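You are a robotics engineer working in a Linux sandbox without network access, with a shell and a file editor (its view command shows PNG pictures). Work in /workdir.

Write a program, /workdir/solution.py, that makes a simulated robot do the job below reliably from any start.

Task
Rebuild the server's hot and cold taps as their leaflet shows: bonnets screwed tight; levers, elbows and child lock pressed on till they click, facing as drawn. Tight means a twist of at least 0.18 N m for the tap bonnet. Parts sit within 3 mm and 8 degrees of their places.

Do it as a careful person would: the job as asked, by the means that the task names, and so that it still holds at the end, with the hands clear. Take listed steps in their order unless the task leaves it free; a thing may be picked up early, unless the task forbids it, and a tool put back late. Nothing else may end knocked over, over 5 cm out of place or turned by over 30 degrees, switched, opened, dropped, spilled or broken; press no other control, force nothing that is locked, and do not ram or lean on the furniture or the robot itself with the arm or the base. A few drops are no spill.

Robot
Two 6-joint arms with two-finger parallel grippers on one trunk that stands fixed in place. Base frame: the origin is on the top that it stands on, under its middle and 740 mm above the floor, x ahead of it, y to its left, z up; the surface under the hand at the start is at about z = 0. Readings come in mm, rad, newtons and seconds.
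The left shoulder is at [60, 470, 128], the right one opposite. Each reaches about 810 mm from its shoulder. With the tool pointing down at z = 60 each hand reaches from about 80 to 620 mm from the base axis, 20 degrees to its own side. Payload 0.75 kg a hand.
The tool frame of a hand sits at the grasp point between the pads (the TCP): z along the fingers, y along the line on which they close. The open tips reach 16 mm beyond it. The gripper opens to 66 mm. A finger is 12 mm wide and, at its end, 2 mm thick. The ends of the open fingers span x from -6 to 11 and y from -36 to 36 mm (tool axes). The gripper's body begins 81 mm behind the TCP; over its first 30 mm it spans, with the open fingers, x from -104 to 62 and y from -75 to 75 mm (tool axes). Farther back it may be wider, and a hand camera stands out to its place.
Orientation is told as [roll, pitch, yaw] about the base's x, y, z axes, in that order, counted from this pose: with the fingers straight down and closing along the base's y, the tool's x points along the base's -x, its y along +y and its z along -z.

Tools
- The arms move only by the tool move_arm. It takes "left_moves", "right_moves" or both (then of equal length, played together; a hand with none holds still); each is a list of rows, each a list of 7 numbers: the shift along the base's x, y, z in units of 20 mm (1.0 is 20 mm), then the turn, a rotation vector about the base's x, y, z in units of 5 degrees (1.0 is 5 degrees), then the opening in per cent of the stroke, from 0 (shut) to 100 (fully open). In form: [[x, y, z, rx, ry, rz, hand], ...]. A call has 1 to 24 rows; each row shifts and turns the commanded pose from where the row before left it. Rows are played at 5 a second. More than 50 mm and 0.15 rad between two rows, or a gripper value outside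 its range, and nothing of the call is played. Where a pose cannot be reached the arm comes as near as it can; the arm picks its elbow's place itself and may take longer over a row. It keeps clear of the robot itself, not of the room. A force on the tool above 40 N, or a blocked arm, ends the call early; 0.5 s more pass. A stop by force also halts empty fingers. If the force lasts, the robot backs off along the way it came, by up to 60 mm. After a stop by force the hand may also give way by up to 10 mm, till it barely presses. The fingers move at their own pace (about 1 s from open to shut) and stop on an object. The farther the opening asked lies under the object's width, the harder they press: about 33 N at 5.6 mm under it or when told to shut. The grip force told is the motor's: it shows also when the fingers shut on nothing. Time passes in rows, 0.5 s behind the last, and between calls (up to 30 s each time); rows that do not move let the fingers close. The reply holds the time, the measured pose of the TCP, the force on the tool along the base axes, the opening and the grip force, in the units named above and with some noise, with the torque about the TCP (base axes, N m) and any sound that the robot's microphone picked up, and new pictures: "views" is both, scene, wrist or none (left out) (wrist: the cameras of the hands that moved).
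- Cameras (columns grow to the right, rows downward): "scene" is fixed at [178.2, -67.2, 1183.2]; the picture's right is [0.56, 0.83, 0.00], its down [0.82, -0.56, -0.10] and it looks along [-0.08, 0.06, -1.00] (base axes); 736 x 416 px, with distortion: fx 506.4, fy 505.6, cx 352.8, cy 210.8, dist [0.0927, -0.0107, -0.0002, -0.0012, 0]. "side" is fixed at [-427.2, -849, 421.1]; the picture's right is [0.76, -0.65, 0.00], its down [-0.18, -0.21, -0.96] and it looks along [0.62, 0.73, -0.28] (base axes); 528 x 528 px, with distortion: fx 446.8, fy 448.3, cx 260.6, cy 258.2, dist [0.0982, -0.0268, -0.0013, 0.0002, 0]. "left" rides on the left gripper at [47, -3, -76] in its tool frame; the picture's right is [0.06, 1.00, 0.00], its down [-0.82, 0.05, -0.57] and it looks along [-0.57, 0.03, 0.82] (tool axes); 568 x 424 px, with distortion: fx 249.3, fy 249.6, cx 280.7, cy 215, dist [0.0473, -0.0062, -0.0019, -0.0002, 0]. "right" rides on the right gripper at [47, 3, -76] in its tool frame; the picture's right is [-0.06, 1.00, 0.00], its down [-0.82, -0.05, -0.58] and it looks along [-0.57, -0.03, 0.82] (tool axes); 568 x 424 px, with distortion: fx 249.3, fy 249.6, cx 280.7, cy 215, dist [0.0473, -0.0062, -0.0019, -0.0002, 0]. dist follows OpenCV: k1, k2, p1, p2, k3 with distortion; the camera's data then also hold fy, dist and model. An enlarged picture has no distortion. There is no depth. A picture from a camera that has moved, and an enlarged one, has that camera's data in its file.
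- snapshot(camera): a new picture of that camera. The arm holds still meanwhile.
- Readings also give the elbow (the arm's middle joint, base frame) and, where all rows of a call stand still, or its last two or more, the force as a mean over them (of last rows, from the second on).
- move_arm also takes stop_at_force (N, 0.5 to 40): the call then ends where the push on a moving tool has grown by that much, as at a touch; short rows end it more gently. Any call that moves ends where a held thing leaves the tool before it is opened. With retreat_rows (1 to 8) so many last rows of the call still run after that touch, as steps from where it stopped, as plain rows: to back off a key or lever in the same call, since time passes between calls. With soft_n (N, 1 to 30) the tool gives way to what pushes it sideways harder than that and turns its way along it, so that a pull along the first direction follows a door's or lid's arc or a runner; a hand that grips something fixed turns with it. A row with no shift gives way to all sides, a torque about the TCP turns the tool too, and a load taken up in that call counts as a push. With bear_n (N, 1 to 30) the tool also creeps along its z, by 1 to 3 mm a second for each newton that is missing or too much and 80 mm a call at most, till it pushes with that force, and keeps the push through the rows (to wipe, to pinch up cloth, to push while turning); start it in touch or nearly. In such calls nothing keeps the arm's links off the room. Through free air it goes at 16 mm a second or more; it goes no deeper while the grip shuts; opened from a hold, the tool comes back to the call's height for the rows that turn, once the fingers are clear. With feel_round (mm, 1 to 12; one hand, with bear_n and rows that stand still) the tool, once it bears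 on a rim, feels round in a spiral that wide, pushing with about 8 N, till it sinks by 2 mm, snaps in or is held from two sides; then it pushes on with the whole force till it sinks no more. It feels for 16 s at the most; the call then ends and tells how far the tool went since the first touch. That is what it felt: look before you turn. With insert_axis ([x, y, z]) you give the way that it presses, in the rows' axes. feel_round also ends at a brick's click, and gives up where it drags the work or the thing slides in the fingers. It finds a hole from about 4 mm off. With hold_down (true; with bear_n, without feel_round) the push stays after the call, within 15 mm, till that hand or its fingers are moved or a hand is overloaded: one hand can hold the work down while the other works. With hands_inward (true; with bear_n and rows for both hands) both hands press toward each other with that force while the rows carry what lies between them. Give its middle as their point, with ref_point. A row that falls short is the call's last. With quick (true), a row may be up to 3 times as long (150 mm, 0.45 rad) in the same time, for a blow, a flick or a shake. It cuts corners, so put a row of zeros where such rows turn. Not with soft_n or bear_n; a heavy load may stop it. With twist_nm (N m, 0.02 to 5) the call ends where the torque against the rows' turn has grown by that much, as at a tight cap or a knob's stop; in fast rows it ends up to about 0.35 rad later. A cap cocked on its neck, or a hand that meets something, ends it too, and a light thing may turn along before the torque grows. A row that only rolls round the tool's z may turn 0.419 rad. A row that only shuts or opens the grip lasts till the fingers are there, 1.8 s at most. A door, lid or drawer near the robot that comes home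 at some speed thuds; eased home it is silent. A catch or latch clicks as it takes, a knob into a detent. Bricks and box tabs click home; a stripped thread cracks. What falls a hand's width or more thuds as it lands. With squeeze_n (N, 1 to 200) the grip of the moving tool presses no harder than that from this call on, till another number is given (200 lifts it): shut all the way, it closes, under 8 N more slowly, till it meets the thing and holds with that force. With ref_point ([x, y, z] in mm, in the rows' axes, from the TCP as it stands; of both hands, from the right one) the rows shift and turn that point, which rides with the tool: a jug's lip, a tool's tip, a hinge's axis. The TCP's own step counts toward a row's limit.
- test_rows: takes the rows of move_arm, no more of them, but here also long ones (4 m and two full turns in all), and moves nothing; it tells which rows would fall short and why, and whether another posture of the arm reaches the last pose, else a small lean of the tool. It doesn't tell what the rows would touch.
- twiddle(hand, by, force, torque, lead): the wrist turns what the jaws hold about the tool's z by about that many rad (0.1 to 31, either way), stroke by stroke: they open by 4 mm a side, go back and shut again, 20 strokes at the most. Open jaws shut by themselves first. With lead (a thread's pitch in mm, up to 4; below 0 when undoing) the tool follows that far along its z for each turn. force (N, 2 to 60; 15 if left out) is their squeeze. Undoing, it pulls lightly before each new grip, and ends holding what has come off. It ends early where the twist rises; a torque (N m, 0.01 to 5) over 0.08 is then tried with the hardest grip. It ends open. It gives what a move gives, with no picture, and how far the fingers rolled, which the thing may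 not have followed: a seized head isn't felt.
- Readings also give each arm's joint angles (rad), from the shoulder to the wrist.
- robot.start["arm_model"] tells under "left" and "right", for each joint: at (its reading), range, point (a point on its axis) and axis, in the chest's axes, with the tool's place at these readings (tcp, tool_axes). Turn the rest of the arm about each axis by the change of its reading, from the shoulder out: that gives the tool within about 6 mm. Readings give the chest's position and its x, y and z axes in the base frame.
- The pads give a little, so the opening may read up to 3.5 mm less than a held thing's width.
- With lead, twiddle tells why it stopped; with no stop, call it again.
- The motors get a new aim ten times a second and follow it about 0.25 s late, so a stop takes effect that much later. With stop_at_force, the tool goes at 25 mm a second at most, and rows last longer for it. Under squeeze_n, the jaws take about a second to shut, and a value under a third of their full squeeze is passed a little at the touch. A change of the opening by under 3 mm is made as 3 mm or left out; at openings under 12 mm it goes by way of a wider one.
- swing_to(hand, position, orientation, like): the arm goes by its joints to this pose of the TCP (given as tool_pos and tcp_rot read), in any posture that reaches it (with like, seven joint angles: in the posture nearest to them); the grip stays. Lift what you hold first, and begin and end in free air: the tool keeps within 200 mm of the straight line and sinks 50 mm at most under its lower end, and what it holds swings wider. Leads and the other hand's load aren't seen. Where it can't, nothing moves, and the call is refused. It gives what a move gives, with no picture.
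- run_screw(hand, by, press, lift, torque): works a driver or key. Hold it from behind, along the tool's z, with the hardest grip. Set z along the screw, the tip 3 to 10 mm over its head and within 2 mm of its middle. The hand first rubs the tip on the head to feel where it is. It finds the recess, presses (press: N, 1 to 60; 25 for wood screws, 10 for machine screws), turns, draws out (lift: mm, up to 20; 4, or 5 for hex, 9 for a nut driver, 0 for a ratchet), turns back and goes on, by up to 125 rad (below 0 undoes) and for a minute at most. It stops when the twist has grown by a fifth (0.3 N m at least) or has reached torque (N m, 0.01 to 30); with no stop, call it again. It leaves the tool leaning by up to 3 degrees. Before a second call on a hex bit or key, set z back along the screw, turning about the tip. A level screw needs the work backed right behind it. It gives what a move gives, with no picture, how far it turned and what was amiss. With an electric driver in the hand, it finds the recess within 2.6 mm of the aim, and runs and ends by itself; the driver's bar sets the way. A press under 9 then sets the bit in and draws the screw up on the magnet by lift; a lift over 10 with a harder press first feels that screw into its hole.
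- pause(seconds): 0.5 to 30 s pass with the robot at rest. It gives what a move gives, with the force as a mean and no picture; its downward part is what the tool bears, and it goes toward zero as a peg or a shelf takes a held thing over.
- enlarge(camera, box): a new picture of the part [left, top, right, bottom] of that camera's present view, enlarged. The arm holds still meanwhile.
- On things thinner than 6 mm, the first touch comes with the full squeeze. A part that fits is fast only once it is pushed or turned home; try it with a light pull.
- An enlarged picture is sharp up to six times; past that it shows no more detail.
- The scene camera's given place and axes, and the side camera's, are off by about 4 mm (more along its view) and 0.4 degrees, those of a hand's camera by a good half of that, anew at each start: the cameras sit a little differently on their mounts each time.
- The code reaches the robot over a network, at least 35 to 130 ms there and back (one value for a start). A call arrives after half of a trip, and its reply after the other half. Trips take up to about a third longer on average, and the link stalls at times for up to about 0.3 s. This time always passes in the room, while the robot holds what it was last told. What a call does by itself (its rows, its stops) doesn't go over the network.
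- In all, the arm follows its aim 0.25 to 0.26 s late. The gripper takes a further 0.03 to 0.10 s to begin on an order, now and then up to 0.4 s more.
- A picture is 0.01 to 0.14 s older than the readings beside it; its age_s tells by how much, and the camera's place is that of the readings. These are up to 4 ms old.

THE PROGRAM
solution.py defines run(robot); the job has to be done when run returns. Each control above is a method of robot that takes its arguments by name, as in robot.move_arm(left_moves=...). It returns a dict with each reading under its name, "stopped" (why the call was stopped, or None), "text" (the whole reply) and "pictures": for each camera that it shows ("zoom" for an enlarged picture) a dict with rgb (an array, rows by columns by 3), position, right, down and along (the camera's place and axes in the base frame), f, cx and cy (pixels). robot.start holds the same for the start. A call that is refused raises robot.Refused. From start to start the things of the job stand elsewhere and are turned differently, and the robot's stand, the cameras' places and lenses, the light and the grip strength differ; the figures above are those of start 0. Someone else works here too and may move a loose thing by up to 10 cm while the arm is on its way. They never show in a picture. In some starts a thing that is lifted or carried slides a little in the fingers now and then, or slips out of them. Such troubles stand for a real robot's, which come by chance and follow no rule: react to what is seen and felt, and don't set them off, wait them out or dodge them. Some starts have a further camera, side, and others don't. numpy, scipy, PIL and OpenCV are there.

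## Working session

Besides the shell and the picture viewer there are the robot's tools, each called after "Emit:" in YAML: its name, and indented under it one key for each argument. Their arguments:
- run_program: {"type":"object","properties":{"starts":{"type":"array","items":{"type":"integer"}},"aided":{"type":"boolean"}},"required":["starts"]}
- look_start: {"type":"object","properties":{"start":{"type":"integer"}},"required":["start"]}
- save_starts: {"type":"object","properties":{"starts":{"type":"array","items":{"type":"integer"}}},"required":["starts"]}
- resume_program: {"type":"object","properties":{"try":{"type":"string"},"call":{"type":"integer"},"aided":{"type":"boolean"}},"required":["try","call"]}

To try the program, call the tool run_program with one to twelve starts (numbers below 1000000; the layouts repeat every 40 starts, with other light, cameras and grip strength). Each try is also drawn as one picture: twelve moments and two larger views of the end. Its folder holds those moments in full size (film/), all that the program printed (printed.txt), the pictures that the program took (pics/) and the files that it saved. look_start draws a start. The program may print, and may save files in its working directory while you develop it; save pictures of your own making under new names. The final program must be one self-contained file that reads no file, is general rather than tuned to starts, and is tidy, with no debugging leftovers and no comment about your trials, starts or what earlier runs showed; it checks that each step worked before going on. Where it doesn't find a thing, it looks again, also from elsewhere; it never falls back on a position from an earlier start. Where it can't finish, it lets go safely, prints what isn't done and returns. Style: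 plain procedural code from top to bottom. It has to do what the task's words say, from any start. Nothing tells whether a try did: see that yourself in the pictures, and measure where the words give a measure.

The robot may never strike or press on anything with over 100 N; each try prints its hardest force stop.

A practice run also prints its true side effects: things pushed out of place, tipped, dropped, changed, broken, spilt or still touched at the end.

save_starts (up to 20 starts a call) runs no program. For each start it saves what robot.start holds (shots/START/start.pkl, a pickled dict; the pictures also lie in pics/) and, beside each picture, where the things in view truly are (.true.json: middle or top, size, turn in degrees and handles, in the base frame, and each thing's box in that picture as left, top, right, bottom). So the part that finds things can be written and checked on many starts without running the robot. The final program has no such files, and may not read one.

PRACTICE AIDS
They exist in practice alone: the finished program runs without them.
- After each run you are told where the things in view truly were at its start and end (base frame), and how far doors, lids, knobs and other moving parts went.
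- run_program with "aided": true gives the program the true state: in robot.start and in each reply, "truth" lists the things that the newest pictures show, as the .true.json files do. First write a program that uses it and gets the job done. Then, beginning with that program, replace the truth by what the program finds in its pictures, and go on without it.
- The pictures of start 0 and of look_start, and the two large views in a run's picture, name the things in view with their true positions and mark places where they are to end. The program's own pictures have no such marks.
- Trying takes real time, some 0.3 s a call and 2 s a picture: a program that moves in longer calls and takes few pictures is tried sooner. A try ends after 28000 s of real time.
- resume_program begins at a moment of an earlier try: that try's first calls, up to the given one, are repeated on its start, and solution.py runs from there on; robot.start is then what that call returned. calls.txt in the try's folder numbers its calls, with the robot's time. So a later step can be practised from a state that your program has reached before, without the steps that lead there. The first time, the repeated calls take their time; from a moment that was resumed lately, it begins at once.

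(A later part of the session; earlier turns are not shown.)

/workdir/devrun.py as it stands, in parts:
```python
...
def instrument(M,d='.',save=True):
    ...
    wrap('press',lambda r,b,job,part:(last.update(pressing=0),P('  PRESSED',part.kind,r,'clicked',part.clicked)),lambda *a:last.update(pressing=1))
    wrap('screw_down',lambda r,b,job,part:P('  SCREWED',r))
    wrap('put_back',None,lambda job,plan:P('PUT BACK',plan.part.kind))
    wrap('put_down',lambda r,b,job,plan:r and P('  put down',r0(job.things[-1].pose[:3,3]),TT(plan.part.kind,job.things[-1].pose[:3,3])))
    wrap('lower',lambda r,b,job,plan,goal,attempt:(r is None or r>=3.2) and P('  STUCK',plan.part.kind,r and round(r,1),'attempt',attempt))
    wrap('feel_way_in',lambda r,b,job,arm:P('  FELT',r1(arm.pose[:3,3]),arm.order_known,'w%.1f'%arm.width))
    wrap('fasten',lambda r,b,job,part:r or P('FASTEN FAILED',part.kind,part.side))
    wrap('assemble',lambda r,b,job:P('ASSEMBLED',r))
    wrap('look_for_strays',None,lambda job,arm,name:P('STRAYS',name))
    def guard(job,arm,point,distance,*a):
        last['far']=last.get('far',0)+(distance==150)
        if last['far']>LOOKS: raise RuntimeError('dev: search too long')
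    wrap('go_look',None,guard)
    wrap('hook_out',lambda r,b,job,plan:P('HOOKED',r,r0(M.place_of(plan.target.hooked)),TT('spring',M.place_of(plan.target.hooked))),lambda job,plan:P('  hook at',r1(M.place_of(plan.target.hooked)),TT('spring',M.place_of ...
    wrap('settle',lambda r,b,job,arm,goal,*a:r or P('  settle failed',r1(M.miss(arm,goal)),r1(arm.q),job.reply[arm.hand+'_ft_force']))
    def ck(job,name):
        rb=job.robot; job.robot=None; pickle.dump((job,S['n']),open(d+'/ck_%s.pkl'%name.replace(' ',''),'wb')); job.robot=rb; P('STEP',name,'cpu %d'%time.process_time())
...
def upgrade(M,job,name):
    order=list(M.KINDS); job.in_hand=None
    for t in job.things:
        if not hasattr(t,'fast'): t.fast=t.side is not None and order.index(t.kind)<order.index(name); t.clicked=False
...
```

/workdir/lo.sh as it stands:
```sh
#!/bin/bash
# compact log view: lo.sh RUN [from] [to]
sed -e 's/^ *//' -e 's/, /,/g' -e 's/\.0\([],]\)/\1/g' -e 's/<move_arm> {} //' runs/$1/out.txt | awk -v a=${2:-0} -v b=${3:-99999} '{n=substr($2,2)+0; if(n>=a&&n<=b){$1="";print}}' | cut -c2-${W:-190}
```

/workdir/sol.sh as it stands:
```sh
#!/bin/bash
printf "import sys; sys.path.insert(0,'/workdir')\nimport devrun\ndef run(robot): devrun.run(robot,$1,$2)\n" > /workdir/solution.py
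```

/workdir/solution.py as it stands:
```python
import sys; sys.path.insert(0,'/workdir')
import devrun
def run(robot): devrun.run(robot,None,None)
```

```bash
cd /workdir && sed -i 's/^    for t in job.things:$/    for t in job.things:\n        t.glimpsed=False/' devrun.py && sed -i 's/def guard(job,arm,point,distance,\*a):/def guard(job,arm,point,distance,*a):/' devrun.py && sed -i "s/^    wrap('look_for_strays'/    wrap('confirm',lambda r,b,job,view,part:P('CONFIRM',desc(part),'q%.2f'%last['loc'].quality,last['loc'].count,pic(view,M.SHAPES[part.kind],last['loc'].pose)))\n    wrap('look_for_strays'/" devrun.py && for k in stem spring cup lock bonnet elbow; do echo $k $(grep -h "== $k" runs/05[35]_*/out.txt runs/04[35]_*/out.txt | sed -E 's/.* q([0-9.]+)[ un].*side.*/\1/' | sort | head -12 | tr '\n' ' '); done; grep -h "== stem" runs/05[35]_*/out.txt runs/04[35]_*/out.txt | grep " q0\.[5-8]" | cut -c1-90; ./sol.sh None "'ring'"
```

```text
stem 0.72 0.84 0.85 0.89 0.90 0.91 0.92 0.92 0.94 0.96 0.96 0.96
spring 0.70 0.70 0.70 0.70 0.70 0.70 0.72 0.73 0.73 0.74 0.75 0.76
cup 0.96 0.97 0.98 0.99 1.00 1.00 1.00 1.01 1.01 1.02 1.02 1.02
lock 0.70 0.97 0.99 1.00 1.00 1.00 1.01 1.02 1.02 1.03 1.03 1.03
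bonnet 0.70 0.70 0.70 0.78 0.86 0.86 0.89 0.89 0.89 0.93 0.93 0.93
elbow 0.70 0.70 0.77 0.79 0.80 0.80 0.83 0.84 0.85 0.85 0.85 0.85
 239.6 #150 == stem[208, 202, 30] q0.72n side 1 left cost 0.1 0.0 sort [0, 0, 0] q [-1.1, 
 224.5 #146 == stem[325, 75, 30] q0.89n side 1 left cost 0.9 0.8 sort [0, 0, 0] q [-1.0, 0
 225.0 #132 == stem[384, 38, 30] q0.84n side 1 left cost 1.6 1.5 sort [1, 8, 0] q [-0.9, 0
 212.9 #127 == stem[387, 54, 26] q0.85n side None left cost 2.0 0.6 sort [1, 0, 0] q [-0.9
```

Emit:
run_program:
  starts: [1044,1084,1124]
  aided: true

```text
start 1044: the program ran to its end; ended at 375 s after 252 calls; force stops 0; side effects: none; picture: runs/056_start1044/film.png
truly, at the start (base frame, mm): valve cup middle [261.0, 472.0, 10.0], turned 94.0 degrees; valve stem middle [305.0, -2.0, 30.0], turned 51.0 degrees; valve spring middle [388.0, 302.0, 8.0], turned 78.0 degrees; sealing ring middle [317.0, 389.0, 21.0], turned -84.0 degrees; valve cup middle [381.0, 97.0, 10.0], turned -81.0 degrees; valve stem middle [196.0, -155.0, 26.0], turned 70.0 degrees; valve spring middle [132.0, 126.0, 8.0], turned 4.0 degrees; sealing ring middle [267.0, -215.0, 21.0], turned -115.0 degrees; tap bonnet middle [115.0, 198.0, 12.0], turned 4.0 degrees; red tap lever middle [184.0, -54.0, 13.0], turned 78.0 degrees; inlet elbow middle [89.0, 94.0, 8.0], turned 177.0 degrees; tap bonnet middle [137.0, -288.0, 12.0], turned -3.0 degrees; blue tap lever middle [375.0, 155.0, 10.0], turned 84.0 degrees; inlet elbow middle [60.0, -156.0, 8.0], turned 38.0 degrees; child lock button middle [102.0, -82.0, 7.0], turned 135.0 degrees; tap parts block middle [322.0, 341.0, 10.0], turned -84.0 degrees
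truly, at the end (base frame, mm): valve cup middle [242.0, 42.0, 60.0], turned 33.0 degrees; valve stem middle [243.0, 137.0, 82.0], turned 77.0 degrees; valve spring middle [242.0, 42.0, 81.0], turned 42.0 degrees; sealing ring middle [317.0, 389.0, 21.0], turned -84.0 degrees; valve cup middle [242.0, 138.0, 60.0], turned -73.0 degrees; valve stem middle [242.0, 41.0, 82.0], turned 85.0 degrees; valve spring middle [244.0, 138.0, 81.0], turned 13.0 degrees; sealing ring middle [267.0, -215.0, 21.0], turned -115.0 degrees; tap bonnet middle [115.0, 198.0, 12.0], turned 4.0 degrees; red tap lever middle [184.0, -54.0, 13.0], turned 78.0 degrees; inlet elbow middle [89.0, 94.0, 8.0], turned 177.0 degrees; tap bonnet middle [137.0, -288.0, 12.0], turned -3.0 degrees; blue tap lever middle [375.0, 155.0, 10.0], turned 84.0 degrees; inlet elbow middle [60.0, -156.0, 8.0], turned 38.0 degrees; child lock button middle [102.0, -82.0, 7.0], turned 135.0 degrees; tap parts block middle [322.0, 341.0, 10.0], turned -84.0 degrees
Both taps are rebuilt.

start 1084: the program ran to its end; ended at 464 s after 305 calls; force stops 0; side effects: none; picture: runs/056_start1084/film.png
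truly, at the start (base frame, mm): valve cup middle [261.0, 472.0, 10.0], turned 94.0 degrees; valve stem middle [305.0, -2.0, 30.0], turned 51.0 degrees; valve spring middle [388.0, 302.0, 8.0], turned 78.0 degrees; sealing ring middle [317.0, 389.0, 21.0], turned -84.0 degrees; valve cup middle [381.0, 97.0, 10.0], turned -81.0 degrees; valve stem middle [196.0, -155.0, 26.0], turned 70.0 degrees; valve spring middle [132.0, 126.0, 8.0], turned 4.0 degrees; sealing ring middle [267.0, -215.0, 21.0], turned -115.0 degrees; tap bonnet middle [115.0, 198.0, 12.0], turned 4.0 degrees; red tap lever middle [184.0, -54.0, 13.0], turned 78.0 degrees; inlet elbow middle [89.0, 94.0, 8.0], turned 177.0 degrees; tap bonnet middle [137.0, -288.0, 12.0], turned -3.0 degrees; blue tap lever middle [375.0, 155.0, 10.0], turned 84.0 degrees; inlet elbow middle [60.0, -156.0, 8.0], turned 38.0 degrees; child lock button middle [102.0, -82.0, 7.0], turned 135.0 degrees; tap parts block middle [322.0, 341.0, 10.0], turned -84.0 degrees
truly, at the end (base frame, mm): valve cup middle [243.0, 42.0, 60.0], turned 39.0 degrees; valve stem middle [242.0, 139.0, 82.0], turned 78.0 degrees; valve spring middle [242.0, 139.0, 81.0], turned 52.0 degrees; sealing ring middle [317.0, 389.0, 21.0], turned -84.0 degrees; valve cup middle [242.0, 138.0, 60.0], turned -83.0 degrees; valve stem middle [243.0, 42.0, 82.0], turned 87.0 degrees; valve spring middle [243.0, 43.0, 81.0], turned 4.0 degrees; sealing ring middle [267.0, -215.0, 21.0], turned -115.0 degrees; tap bonnet middle [115.0, 198.0, 12.0], turned 4.0 degrees; red tap lever middle [184.0, -54.0, 13.0], turned 78.0 degrees; inlet elbow middle [89.0, 94.0, 8.0], turned 177.0 degrees; tap bonnet middle [137.0, -288.0, 12.0], turned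 -3.0 degrees; blue tap lever middle [375.0, 155.0, 10.0], turned 84.0 degrees; inlet elbow middle [60.0, -156.0, 8.0], turned 38.0 degrees; child lock button middle [102.0, -82.0, 7.0], turned 135.0 degrees; tap parts block middle [322.0, 341.0, 10.0], turned -84.0 degrees
Both taps are rebuilt.

start 1124: the program ran to its end; ended at 442 s after 289 calls; force stops 0; side effects: none; picture: runs/056_start1124/film.png
truly, at the start (base frame, mm): valve cup middle [261.0, 472.0, 10.0], turned 94.0 degrees; valve stem middle [305.0, -2.0, 30.0], turned 51.0 degrees; valve spring middle [388.0, 302.0, 8.0], turned 78.0 degrees; sealing ring middle [317.0, 389.0, 21.0], turned -84.0 degrees; valve cup middle [381.0, 97.0, 10.0], turned -81.0 degrees; valve stem middle [196.0, -155.0, 26.0], turned 70.0 degrees; valve spring middle [132.0, 126.0, 8.0], turned 4.0 degrees; sealing ring middle [267.0, -215.0, 21.0], turned -115.0 degrees; tap bonnet middle [115.0, 198.0, 12.0], turned 4.0 degrees; red tap lever middle [184.0, -54.0, 13.0], turned 78.0 degrees; inlet elbow middle [89.0, 94.0, 8.0], turned 177.0 degrees; tap bonnet middle [137.0, -288.0, 12.0], turned -3.0 degrees; blue tap lever middle [375.0, 155.0, 10.0], turned 84.0 degrees; inlet elbow middle [60.0, -156.0, 8.0], turned 38.0 degrees; child lock button middle [102.0, -82.0, 7.0], turned 135.0 degrees; tap parts block middle [322.0, 341.0, 10.0], turned -84.0 degrees
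truly, at the end (base frame, mm): valve cup middle [243.0, 42.0, 60.0], turned 29.0 degrees; valve stem middle [242.0, 138.0, 82.0], turned 79.0 degrees; valve spring middle [242.0, 42.0, 81.0], turned 59.0 degrees; sealing ring middle [317.0, 389.0, 21.0], turned -84.0 degrees; valve cup middle [242.0, 138.0, 60.0], turned -83.0 degrees; valve stem middle [243.0, 42.0, 82.0], turned 85.0 degrees; valve spring middle [241.0, 137.0, 81.0], turned 16.0 degrees; sealing ring middle [267.0, -215.0, 21.0], turned -115.0 degrees; tap bonnet middle [115.0, 198.0, 12.0], turned 4.0 degrees; red tap lever middle [184.0, -54.0, 13.0], turned 78.0 degrees; inlet elbow middle [89.0, 94.0, 8.0], turned 177.0 degrees; tap bonnet middle [137.0, -288.0, 12.0], turned -3.0 degrees; blue tap lever middle [375.0, 155.0, 10.0], turned 84.0 degrees; inlet elbow middle [60.0, -156.0, 8.0], turned 38.0 degrees; child lock button middle [102.0, -82.0, 7.0], turned 135.0 degrees; tap parts block middle [322.0, 341.0, 10.0], turned -84.0 degrees
Both taps are rebuilt.
```

```bash
cd /workdir && for s in 1044 1084 1124; do echo $s; W=170 ./lo.sh 056_start$s | grep "closer stem\|CONFIRM\|SEARCHED\|== stem\|FAILED"; done; python an.py 055 130 | tail -22; for r in 055_start1036 055_start1038 055_start1048; do W=200 ./lo.sh $r | grep -B3 -A8 "look False" | grep -v "held q\|grip w" | cut -c1-170; echo; done
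```

```text
1044
#56 closer stem[205,-20,26] q0.66 -> ['stem[306,2,30] q0.55','stem[194,-153,26] q0.88'] pic1
#63 CONFIRM stem[306,2,30] q0.55 q0.86 191 pic2
#63 closer stem[306,2,30] q0.55 -> ['stem[194,-153,26] q0.88','stem[306,-2,30] q0.86n'] pic3
#63 SEARCHED all missing [] ['block[326,340,9] q0.60','block[286,-170,8] q0.68']
#131 closer stem[194,-153,26] q0.88 -> ['stem[306,-2,30] q0.86n','stem[195,-153,26] q1.08n'] pic20
#131 == stem[195,-153,26] q1.08n side -1 right cost 0.3 0.1 sort [0,-8,0] q [1.2,0.1,2.1,-0,0.8,0.1]
#157 == stem[306,-2,30] q0.86n side 1 left cost 2.8 2.7 sort [1,8,0] q [-1.1,0.8,0.8,0.1,1.6,0.5]
1084
#100 SEARCHED all missing [] ['block[323,340,9] q0.69']
#176 closer stem[196,-154,26] q0.91 -> ['stem[305,-2,30] q1.06n','stem[195,-153,26] q1.06n'] pic17
#176 == stem[195,-153,26] q1.06n side -1 right cost 0.3 0.1 sort [0,-8,0] q [1.2,0.1,2.1,-0,0.8,0.1]
#205 == stem[305,-2,30] q1.06n side 1 left cost 1.9 1.8 sort [1,8,0] q [-1.1,0.8,0.8,0.1,1.6,0.5]
1124
#56 CONFIRM stem[243,59,30] q0.53 q0.18 216 pic1
#56 closer stem[243,59,30] q0.53 -> ['stem[195,-154,26] q0.88'] pic2
#109 SEARCHED all missing [] ['block[325,341,8] q0.63']
#170 closer stem[195,-154,26] q0.88 -> ['stem[307,-2,30] q1.08n','stem[195,-153,26] q1.06n'] pic16
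#170 == stem[195,-153,26] q1.06n side -1 right cost 0.3 0.1 sort [0,-8,0] q [1.2,0.1,2.1,-0,0.8,0.1]
#199 == stem[307,-2,30] q1.08n side 1 left cost 2.0 2.0 sort [1,8,0] q [-1.1,0.8,0.8,0.1,1.6,0.5]
  stem #156 INSPECT stem -1 False q1.00 col0.58 [-0,-0,0] tilt0 turn0 pic25 TRUE [192,39] z[56,108] yaw90 tilt0
  stem #173 SEARCHED ['stem'] missing [] ['stem[75,35,26] q0.67']
  spring #251 held q0.86 w12.5 d [2.1,0.1,-3.4] [0,-1,0] pic44
  elbow #629 held q0.46 w16.3 d [0.1,-0,-0.2] [0,0,0] pic101
055_start1050 1492.9 #976 END cpu 194
  stem #150 HOOKED True [284,35,11] TRUE [285,35] z[4,20] yaw97 tilt0
  ring #332 INSPECT ring 1 True q0.81 col1.00 [-0.3,-0,8.4] tilt14 turn1 pic66 TRUE [292,-12] z[70,86] yaw-109 tilt15
  bonnet #365 held q0.70 w35.5 d [-0.3,-0,2.8] [0,2,0] pic72
  elbow #750 held q0.88 w31.2 d [0.1,0.2,3.8] [0,-1,0] pic112
  red le #833 INSPECT red lever 1 True q0.87 col1.00 [0.2,0.4,1.2] tilt5 turn27 pic127 TRUE [273,-22] z[92,124] yaw-63 tilt6
  blue l #904 INSPECT blue lever -1 True q0.93 col1.00 [0.2,-0.5,1.4] tilt6 turn-47 pic138 TRUE [278,-93] z[92,117] yaw-137 tilt6
055_start1051 1474.3 #957 END cpu 190
  elbow #705 held q0.45 w15.2 d [0.1,-0,0.2] [0,1,-2] pic94
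  elbow #708 held q0.46 w16.4 d [-0,-0.1,-0.1] [1,0,-1] pic95
  elbow #783 INSPECT elbow 1 True q0.81 col0.99 [-0.8,-0.4,2.1] tilt0 turn4 pic109 TRUE [414,-11] z[65,93] yaw-86 tilt0
  elbow #800 INSPECT elbow 1 True q0.82 col0.99 [-0.7,0,1.9] tilt0 turn8 pic110 TRUE [414,-10] z[65,93] yaw-81 tilt0
055_start1053 1466.9 #933 END cpu 213
  spring #182 held q0.77 w12.4 d [-1.1,-0,3.6] [0,-4,0] pic34
  elbow #630 held q0.47 w17.0 d [0.5,-0.1,-0.8] [1,1,0] pic102
  elbow #720 held q0.44 w16.4 d [-0,-0.2,-0] [1,0,1] pic116
  red le #776 INSPECT red lever 1 True q0.87 col1.00 [0.1,0.3,0.6] tilt5 turn4 pic125 TRUE [271,-14] z[92,124] yaw-86 tilt6
  blue l #863 INSPECT blue lever -1 True q0.88 col1.00 [0.3,0.3,0.7] tilt5 turn-6 pic139 TRUE [271,-106] z[92,117] yaw-96 tilt6
#189 closer spring[168,363,7] q0.78 -> ['spring[169,364,7] q0.92n'] pic32
#189 == spring[169,364,7] q0.92n side 1 left cost 1.0 0.6 sort [0,15,0] q [-0.8,-0.2,2.6,0,1,0]
#192 look True q0.76 col1.00 d [-0,-0,0.3] pic33
#194 look False q0.05 col0.00 d [0,0,0] pic34
#195 MOVE FAILED
#198 closer spring[169,364,8] q0.92 -> [] pic35
#198 STRAYS spring
#207 INSPECT spring 1 False q1.00 col0.00 [0,0,0] tilt0 turn0 us q0.79 [0.1,0.9,0.9] pic36 TRUE [227,343] z[0,16] yaw152 tilt0
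#213 INSPECT spring -1 False q1.00 col0.00 [0,-0,0] tilt0 turn0 us q0.78 [-0.3,0.5,0.1] pic37 TRUE [189,-281] z[0,16] yaw96 tilt0
#232 closer spring[-110,-330,7] q0.51 -> ['spring[238,341,7] q0.73','spring[197,-282,7] q0.50'] pic38
#349 SEARCHED ['spring'] missing [] ['spring[238,342,7] q1.06n','spring[193,-280,7] q0.70n']
#349 == spring[193,-280,7] q0.70n side -1 right cost 0.4 0.2 sort [0,0,0] q [1,-0.1,2.5,0,0.8,-0.1]

#177 closer spring[388,326,7] q0.75 -> ['spring[226,-360,7] q0.87','spring[383,328,7] q0.97n'] pic31
#177 == spring[383,328,7] q0.97n side 1 left cost 0.4 0.2 sort [0,0,0] q [-0.4,0.2,2,0,0.9,0.1]
#180 look True q0.43 col0.44 d [18.7,6.1,-0.1] pic32
#182 look False q0.09 col0.00 d [0,0,0] pic33
#183 MOVE FAILED
#188 closer spring[226,-360,7] q0.87 -> ['spring[402,334,7] q0.97','spring[228,-359,7] q0.88n'] pic34
#188 == spring[228,-359,7] q0.88n side -1 right cost 0.4 0.2 sort [0,0,0] q [0.6,-0.2,2.6,0,0.8,0.1]
#191 look True q0.68 col0.62 d [0.5,0.2,0] pic35
#193 look True q0.71 col0.73 d [-0.1,-0.6,0.3] pic36

#203 closer spring[284,-211,7] q0.74 -> ['spring[469,228,7] q0.79','spring[285,-208,7] q0.76n'] pic33
#203 == spring[285,-208,7] q0.76n side -1 right cost 0.4 0.2 sort [0,0,0] q [0.9,0.2,2.1,0,0.9,0.1]
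#206 look True q0.78 col0.65 d [-1.1,-0.9,0.2] pic34
#208 look False q0.04 col0.00 d [0,0,0] pic35
#209 MOVE FAILED
#212 closer spring[284,-209,7] q0.76 -> ['spring[469,228,7] q0.79','spring[334,-237,7] q0.93n'] pic36
#212 == spring[334,-237,7] q0.93n side -1 right cost 0.4 0.2 sort [0,0,0] q [0.7,0.2,2,-0,0.9,-0.1]
#215 look True q0.75 col0.54 d [-0.7,-0.4,0] pic37
#217 look True q0.71 col0.58 d [0.1,-0.1,0.2] pic38
```

```bash
cd /workdir && W=190 ./lo.sh 055_start1043 950 1035 | grep -v "held q"; echo; W=190 ./lo.sh 055_start1051 775 830; echo;  W=190 ./lo.sh 055_start1043 880 917 | grep -v "held q"
```

```text
#950 closer blue lever[261,212,9] q0.94 -> ['blue lever[258,213,9] q1.09n'] pic142
#950 == blue lever[258,213,9] q1.09n side -1 left cost 0.4 0.2 sort [0,0,0] q [-0.9,0.2,2.1,0,0.9,-0.1]
#953 look True q0.90 col1.00 d [-0.1,0.2,-0.7] pic143
#955 look True q0.84 col1.00 d [0.1,0.3,-0.3] pic144
#958 grip w21.1 f12.0 miss [1,0]
#972 lowered True us q0.79 [0.3,0.1,-0.7] from [-0,-0.2,-0.9] to [-1,0.5,-0.2] dF [4,-7,2] w21.1 lean 0
#978 INSPECT blue lever -1 True q0.83 col1.00 [0.5,-0.5,1.3] tilt6 turn-18 us q0.63 [0.8,-0.2,-0.1] pic148 TRUE [272,-1] z[92,117] yaw-109 tilt6
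#985 down on blue lever right h10.3 roll-81 True us q0.80 [-0.1,0.1,-0.2]
#987 twist -81..-63 lag -0.008 w21.8 [0.1,-0.06,0] [-0.3,0.3,-0.1]
#993 INSPECT blue lever -1 True q0.92 col1.00 [0.4,-0,1.2] tilt6 turn-35 us q0.71 [-0,0.2,0.4] pic149 TRUE [275,4] z[92,117] yaw-126 tilt6
#1003 down on blue lever right h10.2 roll-98 True us q0.74 [0.2,0.3,-0]
#1005 twist -98..-63 lag -0.009 w21.8 [0.1,-0.11,0.03] [-0.3,-0.1,-0.7]
#1011 INSPECT blue lever -1 True q0.93 col1.00 [0.4,0.1,1.4] tilt6 turn0 us q0.77 [0.1,0.3,0.5] pic150 TRUE [271,-8] z[92,117] yaw-90 tilt6
#1016 down on blue lever right h22.8 roll0 True us q0.78 [0.3,-0.2,-0.4]
#1018 heard: snap
#1018 play True tipz 112.4 [-3,-6.4,3.7]
#1019 PRESSED blue lever True clicked True
#1022 INSPECT blue lever -1 True q0.93 col0.99 [-0.1,0.1,-1.2] tilt0 turn0 us q0.75 [0.3,-0.1,-0.2] pic151 TRUE [271,-8] z[95,114] yaw-90 tilt0
#1022 STEP lock cpu 273
#1025 closer lock[467,-211,7] q0.82 -> ['lock[468,-211,6] q1.06n'] pic152
#1025 == lock[468,-211,6] q1.06n side 1 right cost 1.7 1.1 sort [0,-22,0] q [0.6,0.4,1.8,-0,0.5,0.1]
#1028 look True q0.84 col0.82 d [-0.4,0.6,0.3] pic153
#1030 look True q0.85 col0.14 d [-0.4,0.1,-0.2] pic154
#1035 grip w17.3 f10.1 miss [1.2,0.5]

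#777 lowered True us q0.74 [-0.5,-0.1,-1.1] from [0,0.1,-1] to [0.2,0.1,-1.7] dF [-6,-9,6] w16.4 lean 14
#783 INSPECT elbow 1 True q0.81 col0.99 [-0.8,-0.4,2.1] tilt0 turn4 us q0.72 [-0.1,-0.3,-1.3] pic109 TRUE [414,-11] z[65,93] yaw-86 tilt0
#789 down on elbow right h17.1 roll-48 True us q0.73 [-0.5,-0.7,-0.9]
#800 INSPECT elbow 1 True q0.82 col0.99 [-0.7,0,1.9] tilt0 turn8 us q0.72 [-0.2,-0.5,-1] pic110 TRUE [414,-10] z[65,93] yaw-81 tilt0
#806 down on elbow right h16.9 roll-44 True us q0.73 [-0.5,-0.6,-0.8]
#808 twist -44..-52 lag 0.004 w17.6 [-0.07,0.09,0.01] [-0.1,-0.1,0.7]
#814 INSPECT elbow 1 True q0.82 col0.99 [-0.6,0,1.8] tilt0 turn-2 us q0.72 [-0.2,-0.3,-1.1] pic111 TRUE [414,-12] z[65,93] yaw-92 tilt0
#820 down on elbow right h32.0 roll0 True us q0.70 [-0.5,-0.8,-1]
#822 heard: snap
#822 play True tipz 90.1 [-3.5,-4.7,1.6]
#823 PRESSED elbow True clicked True
#826 INSPECT elbow 1 True q0.84 col0.98 [-0.3,-0.2,0.6] tilt0 turn-2 us q0.69 [-0.2,-0.6,-1.3] pic112 TRUE [414,-12] z[64,92] yaw-92 tilt0
#826 STEP red lever cpu 179
#829 closer red lever[141,-263,13] q0.77 -> ['red lever[138,-263,14] q1.05n'] pic113
#829 == red lever[138,-263,14] q1.05n side 1 right cost 0.4 0.2 sort [0,0,0] q [1.1,-0.1,2.5,0,0.8,0.4]

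#892 settle failed [0.5,5.4] [1.3,0.9,0.5,-0.3,1.6,1] [2.9,9.9,3.3]
#893 lowered True us q0.70 [-1.5,0.3,0.2] from [-0.1,-0.5,-5.4] to [1.4,-0.6,3.4] dF [-4,-13,-8] w21.1 lean 19
#893 STUCK red lever 3.4 attempt 0
#902 lowered True us q0.69 [-1.1,-0.1,0.1] from [-0.4,0,-1.3] to [0.1,-0.1,5] dF [8,23,4] w21.1 lean 19
#902 STUCK red lever 5.0 attempt 1
#911 lowered True us q0.68 [-1.5,0,0.7] from [0.4,-0.3,-1] to [0.8,0.3,3.9] dF [10,23,7] w21.1 lean 20
#911 STUCK red lever 3.9 attempt 2
#917 INSPECT red lever 1 True q0.86 col0.93 [0.5,0.4,1.3] tilt6 turn30 us q0.65 [-0.8,0,0.7] pic139 TRUE [274,77] z[92,124] yaw-59 tilt6
```

```bash
cd /workdir && awk 'length>100 {print FNR": "$0}' main.py; cp main.py good_056.py; ./sol.sh None None
```

```text
(no output)
```

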